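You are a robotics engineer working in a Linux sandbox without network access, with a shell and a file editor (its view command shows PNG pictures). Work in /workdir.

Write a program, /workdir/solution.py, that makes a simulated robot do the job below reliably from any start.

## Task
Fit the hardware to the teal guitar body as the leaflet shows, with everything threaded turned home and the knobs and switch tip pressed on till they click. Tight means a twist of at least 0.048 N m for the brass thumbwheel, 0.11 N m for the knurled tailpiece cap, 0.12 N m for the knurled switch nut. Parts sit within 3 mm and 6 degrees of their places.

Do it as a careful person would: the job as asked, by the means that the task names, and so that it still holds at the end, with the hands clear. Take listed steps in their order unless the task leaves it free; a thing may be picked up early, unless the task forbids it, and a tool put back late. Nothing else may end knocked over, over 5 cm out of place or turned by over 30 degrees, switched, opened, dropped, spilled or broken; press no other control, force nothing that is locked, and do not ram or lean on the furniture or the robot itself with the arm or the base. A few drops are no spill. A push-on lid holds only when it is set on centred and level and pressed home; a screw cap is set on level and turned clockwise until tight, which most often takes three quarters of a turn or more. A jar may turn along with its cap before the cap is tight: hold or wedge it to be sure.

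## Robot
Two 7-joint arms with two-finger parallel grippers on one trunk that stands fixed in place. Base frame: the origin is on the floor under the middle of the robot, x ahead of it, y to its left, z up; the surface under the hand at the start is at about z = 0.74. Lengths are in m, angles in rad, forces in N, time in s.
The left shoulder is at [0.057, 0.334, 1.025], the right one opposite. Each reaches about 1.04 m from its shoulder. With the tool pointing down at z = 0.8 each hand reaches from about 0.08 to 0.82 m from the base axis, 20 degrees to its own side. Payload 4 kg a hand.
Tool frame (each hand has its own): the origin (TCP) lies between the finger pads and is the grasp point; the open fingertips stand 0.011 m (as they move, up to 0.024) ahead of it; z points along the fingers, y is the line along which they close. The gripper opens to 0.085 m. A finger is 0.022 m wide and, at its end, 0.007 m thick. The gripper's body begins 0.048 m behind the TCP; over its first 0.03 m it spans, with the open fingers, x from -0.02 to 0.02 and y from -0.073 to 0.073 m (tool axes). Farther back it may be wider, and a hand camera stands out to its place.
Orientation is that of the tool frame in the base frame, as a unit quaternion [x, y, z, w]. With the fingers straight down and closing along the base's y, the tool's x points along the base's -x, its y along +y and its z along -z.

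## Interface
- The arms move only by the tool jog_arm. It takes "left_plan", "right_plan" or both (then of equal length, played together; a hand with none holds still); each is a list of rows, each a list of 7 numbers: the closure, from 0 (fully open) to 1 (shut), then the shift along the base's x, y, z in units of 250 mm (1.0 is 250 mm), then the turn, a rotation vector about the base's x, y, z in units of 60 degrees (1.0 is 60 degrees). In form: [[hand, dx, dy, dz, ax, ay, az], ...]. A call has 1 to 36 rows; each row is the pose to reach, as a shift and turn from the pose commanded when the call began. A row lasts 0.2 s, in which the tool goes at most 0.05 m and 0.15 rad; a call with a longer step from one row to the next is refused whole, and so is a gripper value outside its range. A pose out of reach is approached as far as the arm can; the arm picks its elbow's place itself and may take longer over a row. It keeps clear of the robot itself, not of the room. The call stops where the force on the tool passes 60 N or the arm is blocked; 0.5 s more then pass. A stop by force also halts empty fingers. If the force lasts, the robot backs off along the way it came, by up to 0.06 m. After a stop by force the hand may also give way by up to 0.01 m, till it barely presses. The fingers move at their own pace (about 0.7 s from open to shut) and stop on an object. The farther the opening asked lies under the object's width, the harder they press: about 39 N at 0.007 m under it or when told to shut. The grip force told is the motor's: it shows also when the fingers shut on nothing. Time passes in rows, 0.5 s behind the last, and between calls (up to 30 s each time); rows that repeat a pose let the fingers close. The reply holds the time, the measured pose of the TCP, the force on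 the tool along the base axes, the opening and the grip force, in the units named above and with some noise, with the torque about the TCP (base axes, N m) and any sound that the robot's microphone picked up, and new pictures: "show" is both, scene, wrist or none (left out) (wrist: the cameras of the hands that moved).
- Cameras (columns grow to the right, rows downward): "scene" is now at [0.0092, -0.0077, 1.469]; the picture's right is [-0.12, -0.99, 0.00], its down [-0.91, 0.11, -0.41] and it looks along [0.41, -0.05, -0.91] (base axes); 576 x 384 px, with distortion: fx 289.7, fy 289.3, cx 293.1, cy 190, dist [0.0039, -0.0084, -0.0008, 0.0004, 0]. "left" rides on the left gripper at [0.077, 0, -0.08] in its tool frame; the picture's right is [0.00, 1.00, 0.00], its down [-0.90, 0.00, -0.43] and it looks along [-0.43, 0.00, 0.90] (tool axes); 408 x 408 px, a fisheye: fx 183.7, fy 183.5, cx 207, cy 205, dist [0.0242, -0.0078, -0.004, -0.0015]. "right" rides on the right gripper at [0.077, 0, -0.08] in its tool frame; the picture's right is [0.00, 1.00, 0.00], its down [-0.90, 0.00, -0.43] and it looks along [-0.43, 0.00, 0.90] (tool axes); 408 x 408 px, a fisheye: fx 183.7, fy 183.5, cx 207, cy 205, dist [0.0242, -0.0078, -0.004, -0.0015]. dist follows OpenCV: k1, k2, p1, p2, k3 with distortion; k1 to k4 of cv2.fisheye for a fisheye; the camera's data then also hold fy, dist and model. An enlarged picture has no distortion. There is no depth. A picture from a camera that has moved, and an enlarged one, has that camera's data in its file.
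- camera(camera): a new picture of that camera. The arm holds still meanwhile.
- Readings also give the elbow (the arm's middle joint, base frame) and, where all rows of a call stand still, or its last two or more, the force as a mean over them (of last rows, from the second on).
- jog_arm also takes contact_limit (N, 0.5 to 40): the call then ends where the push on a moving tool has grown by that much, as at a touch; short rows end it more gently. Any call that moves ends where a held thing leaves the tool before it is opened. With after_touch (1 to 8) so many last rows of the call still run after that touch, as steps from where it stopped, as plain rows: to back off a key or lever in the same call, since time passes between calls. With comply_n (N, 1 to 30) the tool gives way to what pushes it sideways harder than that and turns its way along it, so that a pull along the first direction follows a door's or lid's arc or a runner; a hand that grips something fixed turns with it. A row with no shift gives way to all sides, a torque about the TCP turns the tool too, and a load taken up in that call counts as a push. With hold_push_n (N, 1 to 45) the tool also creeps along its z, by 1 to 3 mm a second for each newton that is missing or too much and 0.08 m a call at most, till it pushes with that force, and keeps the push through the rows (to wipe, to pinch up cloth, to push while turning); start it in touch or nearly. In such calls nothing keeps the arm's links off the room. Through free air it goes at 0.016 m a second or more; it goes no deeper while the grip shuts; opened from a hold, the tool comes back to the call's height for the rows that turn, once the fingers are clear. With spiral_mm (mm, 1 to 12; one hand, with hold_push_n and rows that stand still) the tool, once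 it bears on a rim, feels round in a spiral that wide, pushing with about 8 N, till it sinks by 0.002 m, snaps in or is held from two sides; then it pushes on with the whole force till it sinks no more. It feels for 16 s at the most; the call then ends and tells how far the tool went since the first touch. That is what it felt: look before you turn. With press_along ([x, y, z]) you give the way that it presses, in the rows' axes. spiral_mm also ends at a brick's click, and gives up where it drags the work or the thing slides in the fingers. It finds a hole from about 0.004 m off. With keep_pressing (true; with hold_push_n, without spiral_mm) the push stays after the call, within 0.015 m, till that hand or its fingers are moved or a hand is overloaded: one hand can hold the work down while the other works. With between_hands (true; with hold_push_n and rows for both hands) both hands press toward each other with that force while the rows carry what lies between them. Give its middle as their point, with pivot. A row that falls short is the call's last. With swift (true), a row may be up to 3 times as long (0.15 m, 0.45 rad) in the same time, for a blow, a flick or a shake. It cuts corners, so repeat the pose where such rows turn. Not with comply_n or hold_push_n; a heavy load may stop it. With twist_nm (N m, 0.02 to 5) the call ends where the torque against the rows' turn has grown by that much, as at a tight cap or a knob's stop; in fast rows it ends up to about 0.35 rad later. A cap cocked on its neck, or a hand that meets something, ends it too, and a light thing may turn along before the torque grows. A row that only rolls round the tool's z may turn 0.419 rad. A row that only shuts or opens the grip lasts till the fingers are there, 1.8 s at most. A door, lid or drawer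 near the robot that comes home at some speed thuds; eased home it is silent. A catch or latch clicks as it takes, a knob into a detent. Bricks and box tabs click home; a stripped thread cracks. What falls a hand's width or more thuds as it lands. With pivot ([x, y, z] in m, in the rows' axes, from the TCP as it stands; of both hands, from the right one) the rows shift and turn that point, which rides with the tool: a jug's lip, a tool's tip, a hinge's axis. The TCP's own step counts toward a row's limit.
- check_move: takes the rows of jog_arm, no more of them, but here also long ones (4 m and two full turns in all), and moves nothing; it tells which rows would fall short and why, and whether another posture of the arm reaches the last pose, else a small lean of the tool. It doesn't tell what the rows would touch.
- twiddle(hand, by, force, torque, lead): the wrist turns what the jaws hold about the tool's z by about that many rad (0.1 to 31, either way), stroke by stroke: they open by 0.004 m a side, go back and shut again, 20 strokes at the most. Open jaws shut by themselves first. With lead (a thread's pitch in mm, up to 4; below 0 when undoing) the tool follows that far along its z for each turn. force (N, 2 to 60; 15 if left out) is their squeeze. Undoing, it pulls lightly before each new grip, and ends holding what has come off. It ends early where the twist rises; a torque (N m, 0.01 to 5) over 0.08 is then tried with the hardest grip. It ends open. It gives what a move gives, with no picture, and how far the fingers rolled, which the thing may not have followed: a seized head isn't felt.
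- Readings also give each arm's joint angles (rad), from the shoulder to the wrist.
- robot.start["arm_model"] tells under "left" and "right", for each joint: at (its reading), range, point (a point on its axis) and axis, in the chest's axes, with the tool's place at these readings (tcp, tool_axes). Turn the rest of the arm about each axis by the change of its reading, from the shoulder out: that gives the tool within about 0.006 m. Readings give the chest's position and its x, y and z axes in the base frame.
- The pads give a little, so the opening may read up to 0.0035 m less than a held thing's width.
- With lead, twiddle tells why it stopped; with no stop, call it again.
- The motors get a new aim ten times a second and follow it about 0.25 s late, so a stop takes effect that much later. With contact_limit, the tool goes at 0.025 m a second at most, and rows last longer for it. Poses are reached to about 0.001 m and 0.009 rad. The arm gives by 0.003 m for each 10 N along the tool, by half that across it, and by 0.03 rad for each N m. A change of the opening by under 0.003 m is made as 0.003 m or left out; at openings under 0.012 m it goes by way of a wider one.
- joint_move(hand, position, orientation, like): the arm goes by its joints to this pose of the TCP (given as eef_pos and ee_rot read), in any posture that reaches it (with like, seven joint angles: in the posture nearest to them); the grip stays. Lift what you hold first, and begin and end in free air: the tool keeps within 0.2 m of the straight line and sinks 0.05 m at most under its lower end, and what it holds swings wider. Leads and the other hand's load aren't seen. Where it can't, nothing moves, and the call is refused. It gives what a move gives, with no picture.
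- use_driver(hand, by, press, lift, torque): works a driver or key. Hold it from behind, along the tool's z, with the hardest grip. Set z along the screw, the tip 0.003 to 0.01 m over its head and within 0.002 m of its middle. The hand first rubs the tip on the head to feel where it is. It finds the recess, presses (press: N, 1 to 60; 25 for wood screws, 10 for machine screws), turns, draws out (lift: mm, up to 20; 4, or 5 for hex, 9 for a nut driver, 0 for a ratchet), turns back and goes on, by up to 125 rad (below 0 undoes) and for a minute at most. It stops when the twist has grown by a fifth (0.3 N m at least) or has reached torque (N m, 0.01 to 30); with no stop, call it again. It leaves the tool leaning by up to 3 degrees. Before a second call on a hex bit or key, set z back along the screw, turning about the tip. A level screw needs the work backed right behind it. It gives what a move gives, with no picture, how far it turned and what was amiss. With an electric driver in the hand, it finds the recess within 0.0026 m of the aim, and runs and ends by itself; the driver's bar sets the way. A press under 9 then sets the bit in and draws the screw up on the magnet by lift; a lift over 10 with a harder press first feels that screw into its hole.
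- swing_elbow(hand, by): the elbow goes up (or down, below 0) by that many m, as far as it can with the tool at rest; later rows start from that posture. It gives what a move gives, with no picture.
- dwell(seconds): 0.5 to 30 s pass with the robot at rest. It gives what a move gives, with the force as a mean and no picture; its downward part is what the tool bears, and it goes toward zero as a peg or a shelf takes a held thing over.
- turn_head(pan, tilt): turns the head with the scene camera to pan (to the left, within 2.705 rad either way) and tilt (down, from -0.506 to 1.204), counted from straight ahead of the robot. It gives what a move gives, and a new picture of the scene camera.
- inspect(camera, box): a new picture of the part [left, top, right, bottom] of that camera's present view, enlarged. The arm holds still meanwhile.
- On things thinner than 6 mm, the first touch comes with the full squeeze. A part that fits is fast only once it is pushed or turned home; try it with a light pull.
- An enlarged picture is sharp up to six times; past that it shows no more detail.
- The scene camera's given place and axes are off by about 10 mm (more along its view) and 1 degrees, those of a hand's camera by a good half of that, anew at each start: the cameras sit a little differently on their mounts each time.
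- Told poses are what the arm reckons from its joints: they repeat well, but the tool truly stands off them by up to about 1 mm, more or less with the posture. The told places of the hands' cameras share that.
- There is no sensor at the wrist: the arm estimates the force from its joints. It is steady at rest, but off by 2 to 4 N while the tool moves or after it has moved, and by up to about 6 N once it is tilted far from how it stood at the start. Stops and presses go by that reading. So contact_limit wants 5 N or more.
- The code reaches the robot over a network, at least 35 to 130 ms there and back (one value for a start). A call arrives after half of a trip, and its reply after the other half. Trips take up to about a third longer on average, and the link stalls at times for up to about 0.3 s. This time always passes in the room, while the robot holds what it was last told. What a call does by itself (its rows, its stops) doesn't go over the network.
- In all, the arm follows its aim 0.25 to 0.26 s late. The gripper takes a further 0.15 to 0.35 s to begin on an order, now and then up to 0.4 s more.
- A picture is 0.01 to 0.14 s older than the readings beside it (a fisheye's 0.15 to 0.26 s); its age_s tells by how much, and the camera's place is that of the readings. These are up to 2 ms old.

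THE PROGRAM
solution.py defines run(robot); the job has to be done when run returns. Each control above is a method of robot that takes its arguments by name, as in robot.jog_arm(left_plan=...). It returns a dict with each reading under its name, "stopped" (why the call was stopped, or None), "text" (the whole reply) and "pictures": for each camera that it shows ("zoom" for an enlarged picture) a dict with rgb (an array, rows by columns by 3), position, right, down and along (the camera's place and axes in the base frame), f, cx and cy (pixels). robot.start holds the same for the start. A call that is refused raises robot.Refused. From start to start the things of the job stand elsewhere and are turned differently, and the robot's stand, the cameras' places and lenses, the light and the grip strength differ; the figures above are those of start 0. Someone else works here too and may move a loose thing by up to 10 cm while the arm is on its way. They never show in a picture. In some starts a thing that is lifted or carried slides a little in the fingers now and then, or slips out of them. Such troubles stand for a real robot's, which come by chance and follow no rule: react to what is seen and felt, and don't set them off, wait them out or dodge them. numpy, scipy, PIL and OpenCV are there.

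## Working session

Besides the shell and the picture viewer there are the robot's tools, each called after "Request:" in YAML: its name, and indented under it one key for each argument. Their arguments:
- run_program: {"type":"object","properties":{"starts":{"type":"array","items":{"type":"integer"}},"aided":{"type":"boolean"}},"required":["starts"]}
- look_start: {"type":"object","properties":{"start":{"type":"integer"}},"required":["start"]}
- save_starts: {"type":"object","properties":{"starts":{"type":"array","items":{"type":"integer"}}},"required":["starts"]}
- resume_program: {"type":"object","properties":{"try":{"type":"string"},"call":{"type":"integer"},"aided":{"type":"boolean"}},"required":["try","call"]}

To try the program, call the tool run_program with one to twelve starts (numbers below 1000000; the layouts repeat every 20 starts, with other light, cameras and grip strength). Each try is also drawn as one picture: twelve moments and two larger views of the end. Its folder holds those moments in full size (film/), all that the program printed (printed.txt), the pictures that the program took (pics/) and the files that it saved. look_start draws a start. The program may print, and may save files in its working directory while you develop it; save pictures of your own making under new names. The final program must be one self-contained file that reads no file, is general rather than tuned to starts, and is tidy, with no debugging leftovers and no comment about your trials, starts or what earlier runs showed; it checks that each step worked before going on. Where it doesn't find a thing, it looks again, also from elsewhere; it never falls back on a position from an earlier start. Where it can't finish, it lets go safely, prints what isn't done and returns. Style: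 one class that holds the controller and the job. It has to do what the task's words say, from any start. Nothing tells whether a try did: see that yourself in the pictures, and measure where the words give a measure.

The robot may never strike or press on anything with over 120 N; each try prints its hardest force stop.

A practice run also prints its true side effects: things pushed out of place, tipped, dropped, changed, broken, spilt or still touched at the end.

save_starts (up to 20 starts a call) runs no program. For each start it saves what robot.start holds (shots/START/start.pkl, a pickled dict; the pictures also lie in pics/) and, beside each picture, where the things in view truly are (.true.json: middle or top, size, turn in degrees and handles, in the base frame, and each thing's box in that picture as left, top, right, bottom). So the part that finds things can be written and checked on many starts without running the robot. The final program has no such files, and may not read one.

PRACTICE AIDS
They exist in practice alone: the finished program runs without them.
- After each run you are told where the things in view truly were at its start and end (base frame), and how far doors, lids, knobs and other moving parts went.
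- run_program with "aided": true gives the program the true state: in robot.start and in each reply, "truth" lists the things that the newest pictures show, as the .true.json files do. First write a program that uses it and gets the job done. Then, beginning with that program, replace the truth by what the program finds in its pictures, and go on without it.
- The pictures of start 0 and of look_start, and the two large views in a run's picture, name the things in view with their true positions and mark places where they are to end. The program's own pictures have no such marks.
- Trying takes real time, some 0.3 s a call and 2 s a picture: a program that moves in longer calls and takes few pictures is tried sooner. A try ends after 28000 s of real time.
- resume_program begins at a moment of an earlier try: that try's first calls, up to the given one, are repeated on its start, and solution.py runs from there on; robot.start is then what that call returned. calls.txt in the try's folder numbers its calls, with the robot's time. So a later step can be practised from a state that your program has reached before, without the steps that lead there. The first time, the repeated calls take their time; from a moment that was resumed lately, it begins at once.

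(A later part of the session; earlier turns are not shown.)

```bash
cd /workdir; ls; wc -l src/*; cat build.sh; cat ed.py
```

```text
__pycache__
build.sh
cal2.py
cal3.py
calib.py
dev.py
devbase.py
devtail.py
ed.py
exp1.py
exp10.py
exp11.py
exp12.py
exp13.py
exp2.py
exp3.py
exp4.py
exp5.py
exp6.py
exp7.py
exp8.py
exp9.py
found
lg.sh
lib0.py
m_body.py
m_body2.py
m_body3.py
m_fing.py
m_outline.py
m_parts.py
m_posts.py
m_shapes2.py
mock0.py
mont.py
offl.py
old
par0.pkl
par1.pkl
par2.pkl
par3.pkl
pics
runs
seed.py
shots
solution.py
src
start0
stats.py
stress.py
stress2.py
strips.py
t_col.py
t_crop.py
t_find.py
t_leaf.py
t_ortho.py
t_pol.py
truth.pkl
v.py
   245 src/core.py
     6 src/end.py
   311 src/find.py
   170 src/fit.py
   278 src/grasp.py
   335 src/job.py
   392 src/motion.py
   284 src/see.py
   178 src/shapes.py
  2199 total
#!/bin/bash
# build.sh [extra files appended after devtail]  |  build.sh final
cd /workdir
F="src/core.py src/shapes.py src/fit.py src/find.py src/motion.py src/see.py src/grasp.py src/job.py"
if [ "$1" = final ]; then cat $F src/end.py | grep -v -E '^\s*self\.(note|show|note_reply)\(' > solution.py; else cat $F devtail.py "${@:-src/end.py}" > solution.py; fi
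python3 -m py_compile solution.py
def sub(f, a, b, n=1):
    s=open(f).read()
    assert s.count(a)>=1, (f,a)
    if n==1: assert s.count(a)==1, (f,a,s.count(a))
    open(f,'w').write(s.replace(a,b))
C='/workdir/src/core.py'; M='/workdir/src/motion.py'; S='/workdir/src/see.py'; G='/workdir/src/grasp.py'; J='/workdir/src/job.py'; F='/workdir/src/find.py'; H='/workdir/src/shapes.py'; FIT='/workdir/src/fit.py'
```

```bash
cd /workdir; cat src/core.py src/shapes.py
```

```text
import itertools
import math

import cv2
import numpy as np
from scipy.spatial.transform import Rotation


class Record:
    def __init__(self, **fields):
        vars(self).update(fields)


# ---------------------------------------------------------------- poses (4x4, mm and rad)

UP = np.array([0.0, 0.0, 1.0])


def pose(p=(0, 0, 0), turn=(0, 0, 0)):
    T = np.eye(4)
    T[:3, :3] = cv2.Rodrigues(np.array(turn, float))[0]
    T[:3, 3] = p
    return T


def shift(x=0.0, y=0.0, z=0.0):
    return pose((x, y, z))


def spin(x=0.0, y=0.0, z=0.0):
    return pose(turn=(x, y, z))


def inverse(T):
    return np.linalg.inv(T)


def apply(T, points):
    return np.asarray(points, float) @ T[:3, :3].T + T[:3, 3]


def turn_of(T):
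    return Rotation.from_matrix(T[:3, :3]).as_rotvec()


def twist_of(T):
    return np.r_[T[:3, 3], turn_of(T)]


def placed(T, p):
    out = T.copy()
    out[:3, 3] = p
    return out


def between(A, B, share):
    return placed(pose(turn=share * turn_of(B @ inverse(A))) @ A, A[:3, 3] + share * (B[:3, 3] - A[:3, 3]))


def heading(v):
    return math.atan2(v[1], v[0])


def wrap(angle, period=2 * math.pi):
    return (angle + period / 2) % period - period / 2


def norm(v):
    return float(np.linalg.norm(v))


def leg(hypotenuse, other):
    return math.sqrt(max(hypotenuse ** 2 - other ** 2, 0))


def unit(v):
    return v / max(norm(v), 1e-9)


# ---------------------------------------------------------------- solids and their edges

def solid(profile, at=(0, 0), core=(0, 0), hollow=False, rims=None, sides=True, knurled=False):
    """A rectangle of half sizes `core`, widened by the radii of `profile`: (radius, height) pairs.

    `rims` lists the profile's corners that show as edges even inside its outline (all of them if left out).
    """
    profile = np.array(profile, float)
    return Record(at=np.array(at, float), core=np.array(core, float), r=profile[:, 0], z=profile[:, 1],
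                  hollow=hollow, rims=range(len(profile)) if rims is None else rims, sides=sides, knurled=knurled)


def inside(solids, points, margin=0.0):
    """Which points lie in the solids grown by `margin`; hollow ones cut into those before them."""
    x, y, z = points[..., 0], points[..., 1], points[..., 2]
    hit = np.zeros(x.shape, bool)
    for s in solids:
        grow = -margin if s.hollow else margin
        ends = abs(margin) if s.hollow and margin < 0 else grow
        dx, dy = np.abs(x - s.at[0]) - s.core[0], np.abs(y - s.at[1]) - s.core[1]
        out = np.hypot(np.maximum(dx, 0), np.maximum(dy, 0)) + np.minimum(np.maximum(dx, dy), 0)
        here = (z >= s.z[0] - ends) & (z <= s.z[-1] + ends) & (out <= np.interp(z, s.z, s.r) + grow)
        hit = hit & ~here if s.hollow else hit | here
    return hit


def rim_samples(s, k, step):
    """Points and tangents round the k-th corner of a solid's profile."""
    r, (a, b) = s.r[k], s.core
    count = max(int(r * math.pi / 2 / step + 0.5), 0 if a or b else 3)
    points, tangents = [], []
    for q, (sx, sy) in enumerate(((1, 1), (-1, 1), (-1, -1), (1, -1))):
        t = (q + (np.arange(count) + 0.5) / max(count, 1)) * math.pi / 2
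        points.append(np.c_[sx * a + r * np.cos(t), sy * b + r * np.sin(t)])
        tangents.append(np.c_[-np.sin(t), np.cos(t)])
        half = b if q % 2 else a
        n = int(2 * half / step + 0.5)
        t = ((np.arange(n) + 0.5) / max(n, 1) * 2 - 1) * half
        edge = np.full(n, sx * (a + r) if q % 2 else sy * (b + r))
        points.append(np.c_[edge, t] if q % 2 else np.c_[t, edge])
        tangents.append(np.tile((0.0, 1.0) if q % 2 else (1.0, 0.0), (n, 1)))
    points, tangents = np.vstack(points) + s.at, np.vstack(tangents)
    return np.c_[points, np.full(len(points), s.z[k])], np.c_[tangents, np.zeros(len(points))]


def side_samples(s, eye, step):
    """Points and tangents along the two outlines that a solid's wall shows from `eye`."""
    points, tangents = [np.zeros((0, 3))], [np.zeros((0, 3))]
    for r0, z0, r1, z1 in zip(s.r, s.z, s.r[1:], s.z[1:]):
        n = int((z1 - z0) / step + 0.3)
        for sign in (1, -1) if n else ():
            corner = s.at
            for _ in range(2):
                d = eye[:2] - corner
                cos = (r0 + (r1 - r0) / (z1 - z0) * (eye[2] - z0)) / max(norm(d), 1e-6)
                angle = heading(d) + sign * math.acos(min(1.0, max(-1.0, cos)))
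                out = np.array([math.cos(angle), math.sin(angle)])
                corner = s.at + np.sign(out) * s.core
            if abs(cos) < 0.9:
                a, b = np.r_[corner + r0 * out, z0], np.r_[corner + r1 * out, z1]
                points.append(a + np.outer((np.arange(n) + 0.5) / n, b - a))
                tangents.append(np.tile((b - a) / norm(b - a), (n, 1)))
    return np.vstack(points), np.vstack(tangents)


def horizon_samples(s, k, eye, step):
    """The stretch of a rim that lies on the solid's outline as seen from `eye`."""
    points, tangents = rim_samples(s, k, step)
    ray = eye - points
    out = ray[:, 0] * tangents[:, 1] - ray[:, 1] * tangents[:, 0]
    r, z = np.r_[-1, s.r, -1], np.r_[s.z[0], s.z, s.z[-1]]
    below, above = (out * (z[i + 1] - z[i]) > ray[:, 2] * (r[i + 1] - r[i]) for i in (k, k + 1))
    return points[below != above], tangents[below != above]


def knurl_samples(s, eye, step):
    """A few of the ridges on a knurled wall that faces `eye`."""
    angles = heading(eye) + np.array([-0.7, -0.25, 0.25, 0.7] if math.hypot(*eye[:2]) > 1.3 * abs(eye[2] - s.z.mean()) else [])
    points = [(s.r[0] * math.cos(a), s.r[0] * math.sin(a), z) for a in angles for z in np.arange(s.z[0] + 2, s.z[-1] - 1, step)]
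    return np.reshape(points, (-1, 3)), np.tile(UP, (len(points), 1))


def all_edges(solids, eye, step):
    """Points and tangents on the edges of solids, without holes and marks that `eye` sees nearly edge on."""
    pieces = [rim_samples(s, k, step) for s in solids for k in s.rims
              if (s.sides and not s.hollow) or abs(eye[2] - s.z[k]) > 0.33 * norm(eye[:2] - s.at)]
    pieces.append(np.zeros((2, 0, 3)))
    for s in solids:
        if s.sides and not s.hollow:
            pieces += [horizon_samples(s, k, eye, step) for k in range(len(s.z)) if k not in s.rims]
            pieces += [side_samples(s, eye, step)] + ([knurl_samples(s, eye, step)] if s.knurled else [])
    return np.vstack([p for p, _ in pieces]), np.vstack([t for _, t in pieces])


def hidden(solids, points, eye, margin=-0.15):
    """Which points have one of the solids between them and `eye`."""
    ray = eye - points
    ray /= np.linalg.norm(ray, axis=1, keepdims=True)
    steps = np.r_[0.6, np.arange(1.2, 20, 1.4), np.geomspace(21, 110, 8)]
    return inside(solids, points[:, None] + ray[:, None] * steps[:, None], margin).any(axis=1)


# ---------------------------------------------------------------- pictures

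def camera_pose(picture):
    axes = np.column_stack([picture[k] for k in ("right", "down", "along")])
    u, _, vt = np.linalg.svd(axes)
    T = np.eye(4)
    T[:3, :3], T[:3, 3] = u @ vt, 1000 * np.array(picture["position"])
    return T


def project(lens, points):
    """Pixels of points given in the camera's frame."""
    x, y, z = points[..., 0], points[..., 1], points[..., 2]
    if lens.dist is None:
        scale = 1 / np.maximum(z, 1.0)
    else:
        r = np.maximum(np.hypot(x, y), 1e-9)
        t = np.arctan2(r, z)
        scale = t * (1 + sum(k * t ** (2 * i + 2) for i, k in enumerate(lens.dist))) / r
    return np.stack([lens.cx + lens.fx * x * scale, lens.cy + lens.fy * y * scale], axis=-1)


def lens_of(picture):
    fisheye = picture.get("model") == "fisheye"
    return Record(fx=picture["f"], fy=picture.get("fy", picture["f"]), cx=picture["cx"], cy=picture["cy"],
                  dist=list(picture["dist"]) if fisheye else None, size=picture["rgb"].shape[1::-1])


def prepare(rgb):
    """The picture smoothed and brought to a common brightness, and the gradient that its grain gives."""
    image = cv2.GaussianBlur(rgb.astype(np.float32), (0, 0), 0.8)
    image *= 130 / max(float(np.percentile(image.max(axis=2), 60)), 60.0)
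    slope = np.linalg.norm(image[1:-1, 2:] - image[1:-1, :-2], axis=2) / 2
    return image, float(np.percentile(slope, 40))


def sample(image, pixels):
    flat = pixels.reshape(len(pixels), -1, 2).astype(np.float32)
    values = cv2.remap(image, flat, None, cv2.INTER_LINEAR, borderMode=cv2.BORDER_REPLICATE)
    return values.reshape(pixels.shape[:-1] + image.shape[2:])


def in_frame(lens, pixels, border=2):
    return ((pixels >= border) & (pixels <= np.array(lens.size) - 1 - border)).all(axis=-1)


def edge_strength(view, pixels, normals, reach):
    """How clearly (0 to 1) an edge crosses each normal at every whole pixel within `reach`."""
    along = normals[:, ::-1] * (1, -1)
    across = np.arange(-reach - 2, reach + 3)
    taps = np.linspace(-2.4, 2.4, 5)
    grid = (pixels[:, None, None] + across[:, None, None] * normals[:, None, None]
            + taps[:, None] * along[:, None, None])
    colours = sample(view.image, grid)
    slope = (colours[:, 2:] - colours[:, :-2]) / 2
    level = np.linalg.norm(slope.mean(axis=2), axis=-1)
    aslant = np.linalg.norm(colours[:, 1:-1, -1] - colours[:, 1:-1, 0], axis=-1) / 4.8
    peak = (level[:, 1:-1] >= level[:, :-2]) & (level[:, 1:-1] > level[:, 2:])
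    bend = np.minimum(level[:, :-2] - 2 * level[:, 1:-1] + level[:, 2:], -1e-6)
    offset = across[2:-2] + np.clip((level[:, :-2] - level[:, 2:]) / (2 * bend), -0.5, 0.5)
    clear = np.maximum(level - 0.7 * aslant - 0.6 * view.grain, 0)[:, 1:-1]
    return peak * clear / (clear + 2.0 + view.grain), offset


# ---------------------------------------------------------------- what the things look like (mm)

def block(a, b, corner, z0, z1, **options):
    return solid([(corner, z0), (corner, z1)], core=(a - corner, b - corner), **options)


def drum(r, z0, z1, **options):
    return solid([(r, z0), (r, z1)], **options)


def pin(r, z0, z1, at):
    return solid([(r, z0), (r, z1 - 1), (r - 1, z1)], at=at, rims=[1, 2])


def poles(r, z):
    return [drum(r, z - 0.1, z, at=(10.2 * i - 25.5, y), rims=[1], sides=False) for i in range(6) for y in (9.5, -9.5)]


def kind(name, hand, solids, half, height, tone, wall, span, bite, usual=(0,), fallen=(), rights=30, flips=False, bonus=0.0):
    """A sort of part: z is its way up, x its length; `flips` if it looks the same upside down.

    The pads take it by a `wall` (from and to which height), `span` apart and best `bite` deep. It rests at some
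    `usual` tilts and at others once `fallen`; let go at a tilt under `rights` it stands up. `bonus` favours it over
    plainer shapes in a search.
    """
    return Record(name=name, hand=hand, solids=solids, half=half, height=height, tone=tone, wall=wall, span=span, bite=bite,
                  usual=usual, rests=usual + fallen, rights=rights, flips=flips, bonus=bonus, round=half[0] == half[1])


TIPPED = 30
TONES = {"grey": ((0.28, 0.6), (0.85, 1.12), (0.75, 1.15)), "metal": ((0.22, 2), (0.75, 1.15), (0.42, 1.2)),
         "silver": ((0.45, 2), (0.75, 1.15), (0.42, 1.2)), "black": ((0, 0.27), (0.75, 1.2), (0.55, 1.3)),
         "cream": ((0.35, 2), (0.8, 1.08), (0.5, 0.92)), "brass": ((0.35, 2), (0.7, 1.05), (0.25, 0.8)),
         "amber": ((0.35, 2), (0.4, 0.78), (0, 0.27))}
PAD = kind("foam pad", "right", [block(32.9, 16.8, 0.5, 0, 11.8)], (33, 17), 12, "grey", (0, 11.8), 33.6, 6.8, fallen=(90,), rights=45, flips=True)
SILVER = kind("silver pickup", "right", [block(34.7, 18.8, 3, 0, 27.5)] + poles(2.45, 27.7),
              (35, 19), 28, "silver", (0, 27.5), 37.6, 9, fallen=(90, 180, 270), rights=40, bonus=0.15)
BLACK = kind("black pickup", "right", [block(34.9, 18.9, 3, 0, 24.1)]
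             + [block(34.9, 9.15, 9.15, 24.1, 27.3, at=(0, y), rims=[1]) for y in (9.5, -9.5)] + poles(2.35, 27.8),
             (35, 19), 28, "black", (0, 24.1), 37.8, 6.1, fallen=(90, 180, 270), rights=40, bonus=0.1)
RING = kind("pickup ring", "right", [block(43.8, 23.3, 3, 0, 8.9), block(35.7, 19.7, 2, 0, 8.9, hollow=True)],
            (44, 23.5), 9, "cream", (0, 8.9), 46.6, 7.4, rights=50, flips=True, bonus=0.15)
WHEEL = kind("thumbwheel", "left", [drum(8.8, 0, 5), drum(2.65, 0, 5, hollow=True)],
             (9, 9), 5, "brass", (0, 5), 17.6, 5.5, fallen=(90, 180), rights=45, flips=True)
BRIDGE = kind("saddle bridge", "left", [block(43.8, 6.75, 0.3, 0, 8.8), solid([(3.6, 8.8), (0.3, 12)], core=(27.5, 0.4))]
              + [drum(3.15, 0, 8.8, at=(x, 0), hollow=True) for x in (37, -37)],
              (44, 7), 12, "metal", (0, 8.8), 13.5, 7.3, (0, 90), (180, 270), rights=42, bonus=0.08)
BAR = kind("tailpiece", "left", [block(50.7, 8.85, 0.3, 0, 13.7)] + [drum(4.6, 0, 13.7, at=(x, 0), hollow=True) for x in (41, -41)],
           (51, 9), 14, "metal", (0, 13.7), 17.7, 11.7, (0, 90), rights=42, flips=True)
CAP = kind("tailpiece cap", "left", [drum(7.85, 0, 13.8, knurled=True), drum(4.1, 0, 10, hollow=True, rims=[0])],
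           (8, 8), 14, "metal", (0, 13.8), 15.7, 11.8, (0, TIPPED, 90, 180), rights=36)
JACK = kind("jack plate", "left", [solid([(8.1, 0), (9.6, 1.3), (9.6, 19.5)], rims=[1]),
                                   solid([(16, 19.5), (16, 20.3), (15, 21.6)], rims=[2]), drum(7.5, 21.6, 24.1),
                                   drum(4.6, 24.1, 25.4, rims=[1]), drum(3.2, 10, 25.4, hollow=True, rims=[1])],
            (16, 16), 25.4, "metal", (19.5, 21), 32, 4, (0, 71), rights=12, bonus=0.15)
WASHER = kind("switch washer", "right", [drum(15, 0, 2), drum(6.4, 0, 2, hollow=True)],
              (15, 15), 2, "cream", (0, 2), 30, 4.5, rights=50, flips=True)
NUT = kind("switch nut", "right", [drum(9.7, 0, 6), drum(6.3, 0, 6, hollow=True)],
           (10, 10), 6, "metal", (0, 6), 19.4, 5.8, fallen=(90, 180), rights=45, flips=True)
KNOB = [solid([(11.3, 0), (11.9, 0.6), (11.55, 14), (10.2, 16.2)], rims=[0, 3]), drum(5.8, 16.2, 16.6, rims=[1], sides=False),
        drum(3.1, 0, 12, hollow=True, rims=[0])]
AMBER, VOLUME = (kind(tone + " knob", "left", KNOB, (11.8, 11.8), 16.6, tone, (0.6, 14), 23.5, 11, (0, TIPPED, 90, 180), rights=35, bonus=0.08)
                 for tone in ("amber", "black"))
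TIP = kind("switch tip", "right", [solid([(3.8, 0), (5, 4.2), (5, 13.9), (3.8, 17.2)], rims=[0, 3]), drum(2.1, 0, 10, hollow=True, rims=[0])],
           (5, 5), 17.2, "cream", (4.2, 13.9), 10, 9.9, (0, 90, 180), rights=11)

# The body's frame lies in its face: x across, y toward the tail.
BODY_HEIGHT = 44.0
CAVITY_DEPTH, POCKET_DEPTH = 26.0, 15.7
BRIDGE_CAVITY, NECK_CAVITY = (0, 29.3), (0, -56.7)
POSTS, STUDS = [(37, 81.3), (-37, 81.3)], [(41, 129.3), (-41, 129.3)]
POTS = [(-114, 133.3), (-118, 85.3), (-104, 38.3), (-90, -8.7)]
SWITCH, JACK_HOLE = (-92, -60.7), (-72, 173.3)
FITTINGS = (
    [s for at in POSTS for s in (drum(5.2, 0, 2.5, at=at, rims=[1], sides=False), pin(2.45, 2.5, 19, at))]
    + [s for at in STUDS for s in (drum(7, 0, 3, at=at, rims=[1], sides=False), pin(3.95, 3, 25, at))]
    + [s for at in POTS for s in (drum(5.5, 0, 2, at=at, rims=[], sides=False), pin(2.95, 2, 16, at))]
    + [solid([(5.95, 0), (5.95, 7.2), (5.3, 7.9)], at=SWITCH, rims=[0, 2]), drum(3.4, 7.9, 13.4, at=SWITCH, rims=[1]),
       pin(1.95, 13.4, 26, SWITCH)])
RECESSES = (
    [block(36, 20, 3, -CAVITY_DEPTH, 0, at=at, hollow=True, rims=[1]) for at in (BRIDGE_CAVITY, NECK_CAVITY)]
    + [block(28, 37, 3, -POCKET_DEPTH, 0, at=(0, -135), hollow=True, rims=[]),
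       drum(10.3, -25, 0, at=JACK_HOLE, hollow=True, rims=[1])]
    + [drum(2.1, -POCKET_DEPTH - 0.1, -POCKET_DEPTH, at=(x, y), hollow=True, rims=[1]) for x in (18, -18) for y in (-110.7, -152.7)])
WOOD = [block(a, b, 1, -BODY_HEIGHT, 0, at=(0, y), rims=[], sides=False) for a, b, y in ((108, 156, 34), (33, 30, -141))] + RECESSES
BODY = WOOD + FITTINGS
OUTLINE = np.array([(x, y, 0.0) for x, y in (
    (33, -172), (43, -156), (58, -160), (69, -172), (78, -200), (92, -219), (108, -212), (119, -198), (128, -170), (128, -142),
    (110, -70), (108, -44), (114, -16), (144, 39), (156, 74), (158, 112), (148, 148), (120, 182), (88, 204), (44, 216),
    (0, 220), (-55, 214), (-86, 206), (-118, 186), (-138, 166), (-153, 136), (-158, 105), (-154, 71), (-132, 6), (-126, -48),
    (-131, -119), (-124, -148), (-112, -158), (-100, -156), (-74, -128), (-62, -125), (-48, -131), (-40, -146), (-34, -171))])
FACE = np.vstack([OUTLINE, [(-30, -171, 0), (-30, -96, 0), (30, -96, 0), (30, -171, 0)]])
POCKET_MOUTH = [(-10, -171.5, -POCKET_DEPTH), (10, -171.5, -POCKET_DEPTH)]


def within_outline(points):
    """Which points, in the body's frame, lie within its outline."""
    a, b = OUTLINE[:, None], np.roll(OUTLINE, 1, axis=0)[:, None]
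    x, y = points[:, 0], points[:, 1]
    side = (b[..., 0] - a[..., 0]) * (y - a[..., 1]) > (x - a[..., 0]) * (b[..., 1] - a[..., 1])
    return (((a[..., 1] > y) != (b[..., 1] > y)) & (side == (b[..., 1] > a[..., 1]))).sum(axis=0) % 2 == 1


def beyond_rim(body, point):
    """How far outside the body's outline a point lies."""
    return -cv2.pointPolygonTest(np.float32(OUTLINE[:, :2]), tuple(apply(inverse(body), (*point[:2], 0))[:2]), True)


BOARD_HEIGHT, STAND_HEIGHT = 8.0, 7.0
BOARD = [block(160, 100, 0.5, 0, BOARD_HEIGHT, rims=[1], sides=False)]
BOARD_EDGES = [((-130, -100), (130, -100)), ((160, -70), (160, 70)), ((130, 100), (-130, 100)), ((-160, 70), (-160, -70))]
BENCH_FRONT = 210.0
LEAFLET = [block(153, 211, 0.5, -3, 0, at=(153, 0), rims=[1], sides=False)]
LEAFLET_LEAN = spin(y=-math.pi / 3)
RAG_HEIGHT = 130.0
CAMERA_AND_WRIST = [((30, -25, -130), (105, 25, -68)), ((30, -46, -168), (88, 46, -140)), ((-48, -48, -360), (48, 48, -200))]
CABINET = [block(500, 150, 1, 0, 330, at=(0, -450))]


def tip_reach(width):
    """How far the fingertips stand ahead of the TCP."""
    return leg(59.2, width / 2 - 4.9) - 33.4


def gripper_boxes(width):
    """The hand as boxes in the tool's frame: their low and high corners."""
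    y, z = width / 2, tip_reach(width)
    half = [((-11, y, z - 37.5), (11, y + 6.7, z)), ((-7, y + 6, z - 38), (7, y + 11, z - 3)),
            ((-7, y + 6, z - 38), (7, y + 15, z - 9)), ((-14, y + 1, z - 60), (14, y + 19, z - 36)),
            ((-20, y + 1, -60), (20, y + 33, z - 42)), ((-20, 0, -90), (20, max(y + 33, 64), -48))]
    boxes = half + [((lo[0], -hi[1], lo[2]), (hi[0], -lo[1], hi[2])) for lo, hi in half]
    return np.array(boxes + [((-40, -44, -200), (40, 44, -80)), ((-57, -24, -124), (-30, 24, -84))], float)


def finger_edges(width):
    """Points and tangents on the edges of the pads that a hand's own camera sees."""
    tip = tip_reach(width)
    back, lines = tip - 37.5, []
    for side in (1, -1):
        face, seam, outer = (side * (width / 2 + y) for y in (0.05, 1.65, 6.65))
        lines += [((11, seam, back), (11, seam, tip - 5), 14), ((11, outer, back), (11, outer, tip - 5), 14),
                  ((-11, face, back), (-11, face, tip - 5), 14), ((11, face, back), (11, outer, back), 6),
                  ((-6, face, tip), (6, face, tip), 8), ((9.6, face, tip - 1.4), (9.6, outer, tip - 1.4), 6),
                  ((-11, face, back), (-11, seam, back), 2), ((11, face, back), (-11, face, back), 8)]
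    points = np.vstack([a + np.outer((np.arange(n) + 0.5) / n, np.subtract(b, a)) for a, b, n in lines])
    tangents = np.vstack([np.tile(np.subtract(b, a) / norm(np.subtract(b, a)), (n, 1)) for a, b, n in lines])
    return points, tangents


def gripper_skin(width):
    """Points all over the hand, its camera and the wrist, in the tool's frame."""
    points = []
    for low, high in [*gripper_boxes(width), *CAMERA_AND_WRIST]:
        counts = np.ceil(np.subtract(high, low) / (4 if high[2] > -10 else 9 if high[2] > -130 else 24)).astype(int) + 1
        grid = np.stack(np.meshgrid(*map(np.linspace, low, high, counts)), axis=-1).reshape(-1, 3)
        points.append(grid[((grid == low) | (grid == high)).any(axis=1)])
    return np.vstack(points)


def seat(kind, at, home, entry, rest=None, tips=None, twist=None):
    """A part's place on the body, with the heights of its foot: `home`, at the `entry`, and at `rest` when only laid on.

    One that doesn't get home by itself is pressed on, or turned with the fingertips at `tips` up to a `twist` (N m).
    """
    return Record(kind=kind, pose=shift(*at, home), entry=entry, rest=home if rest is None else rest, tips=tips, twist=twist,
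                  pressed=rest is not None and twist is None, part=None, fast=False, felt=False, done=False)


def leaflet_steps():
    return ([seat(PAD, at, -CAVITY_DEPTH, 0) for at in (BRIDGE_CAVITY, NECK_CAVITY)]
            + [seat(BLACK, BRIDGE_CAVITY, -14, 0), seat(SILVER, NECK_CAVITY, -14, 0)]
            + [seat(RING, at, 0, 13) for at in (BRIDGE_CAVITY, NECK_CAVITY)]
            + [seat(WHEEL, at, 3, 19, 6.7, 2.5, 0.09) for at in POSTS]
            + [seat(BAR, (0, STUDS[0][1]), 3, 25), seat(BRIDGE, (0, POSTS[0][1]), 8, 19)]
            + [seat(CAP, at, 17.3, 25, 22.7, 19.5, 0.15) for at in STUDS]
            + [seat(JACK, JACK_HOLE, -19.5, 0), seat(WASHER, SWITCH, 0, 8), seat(NUT, SWITCH, 2, 8, 7.4, 3.5, 0.165)]
            + [seat(kind, at, 3.2, 16, 4.3) for kind, at in zip((AMBER, AMBER, VOLUME, VOLUME), POTS)]
            + [seat(TIP, SWITCH, 14.2, 25, 21.5)])
```

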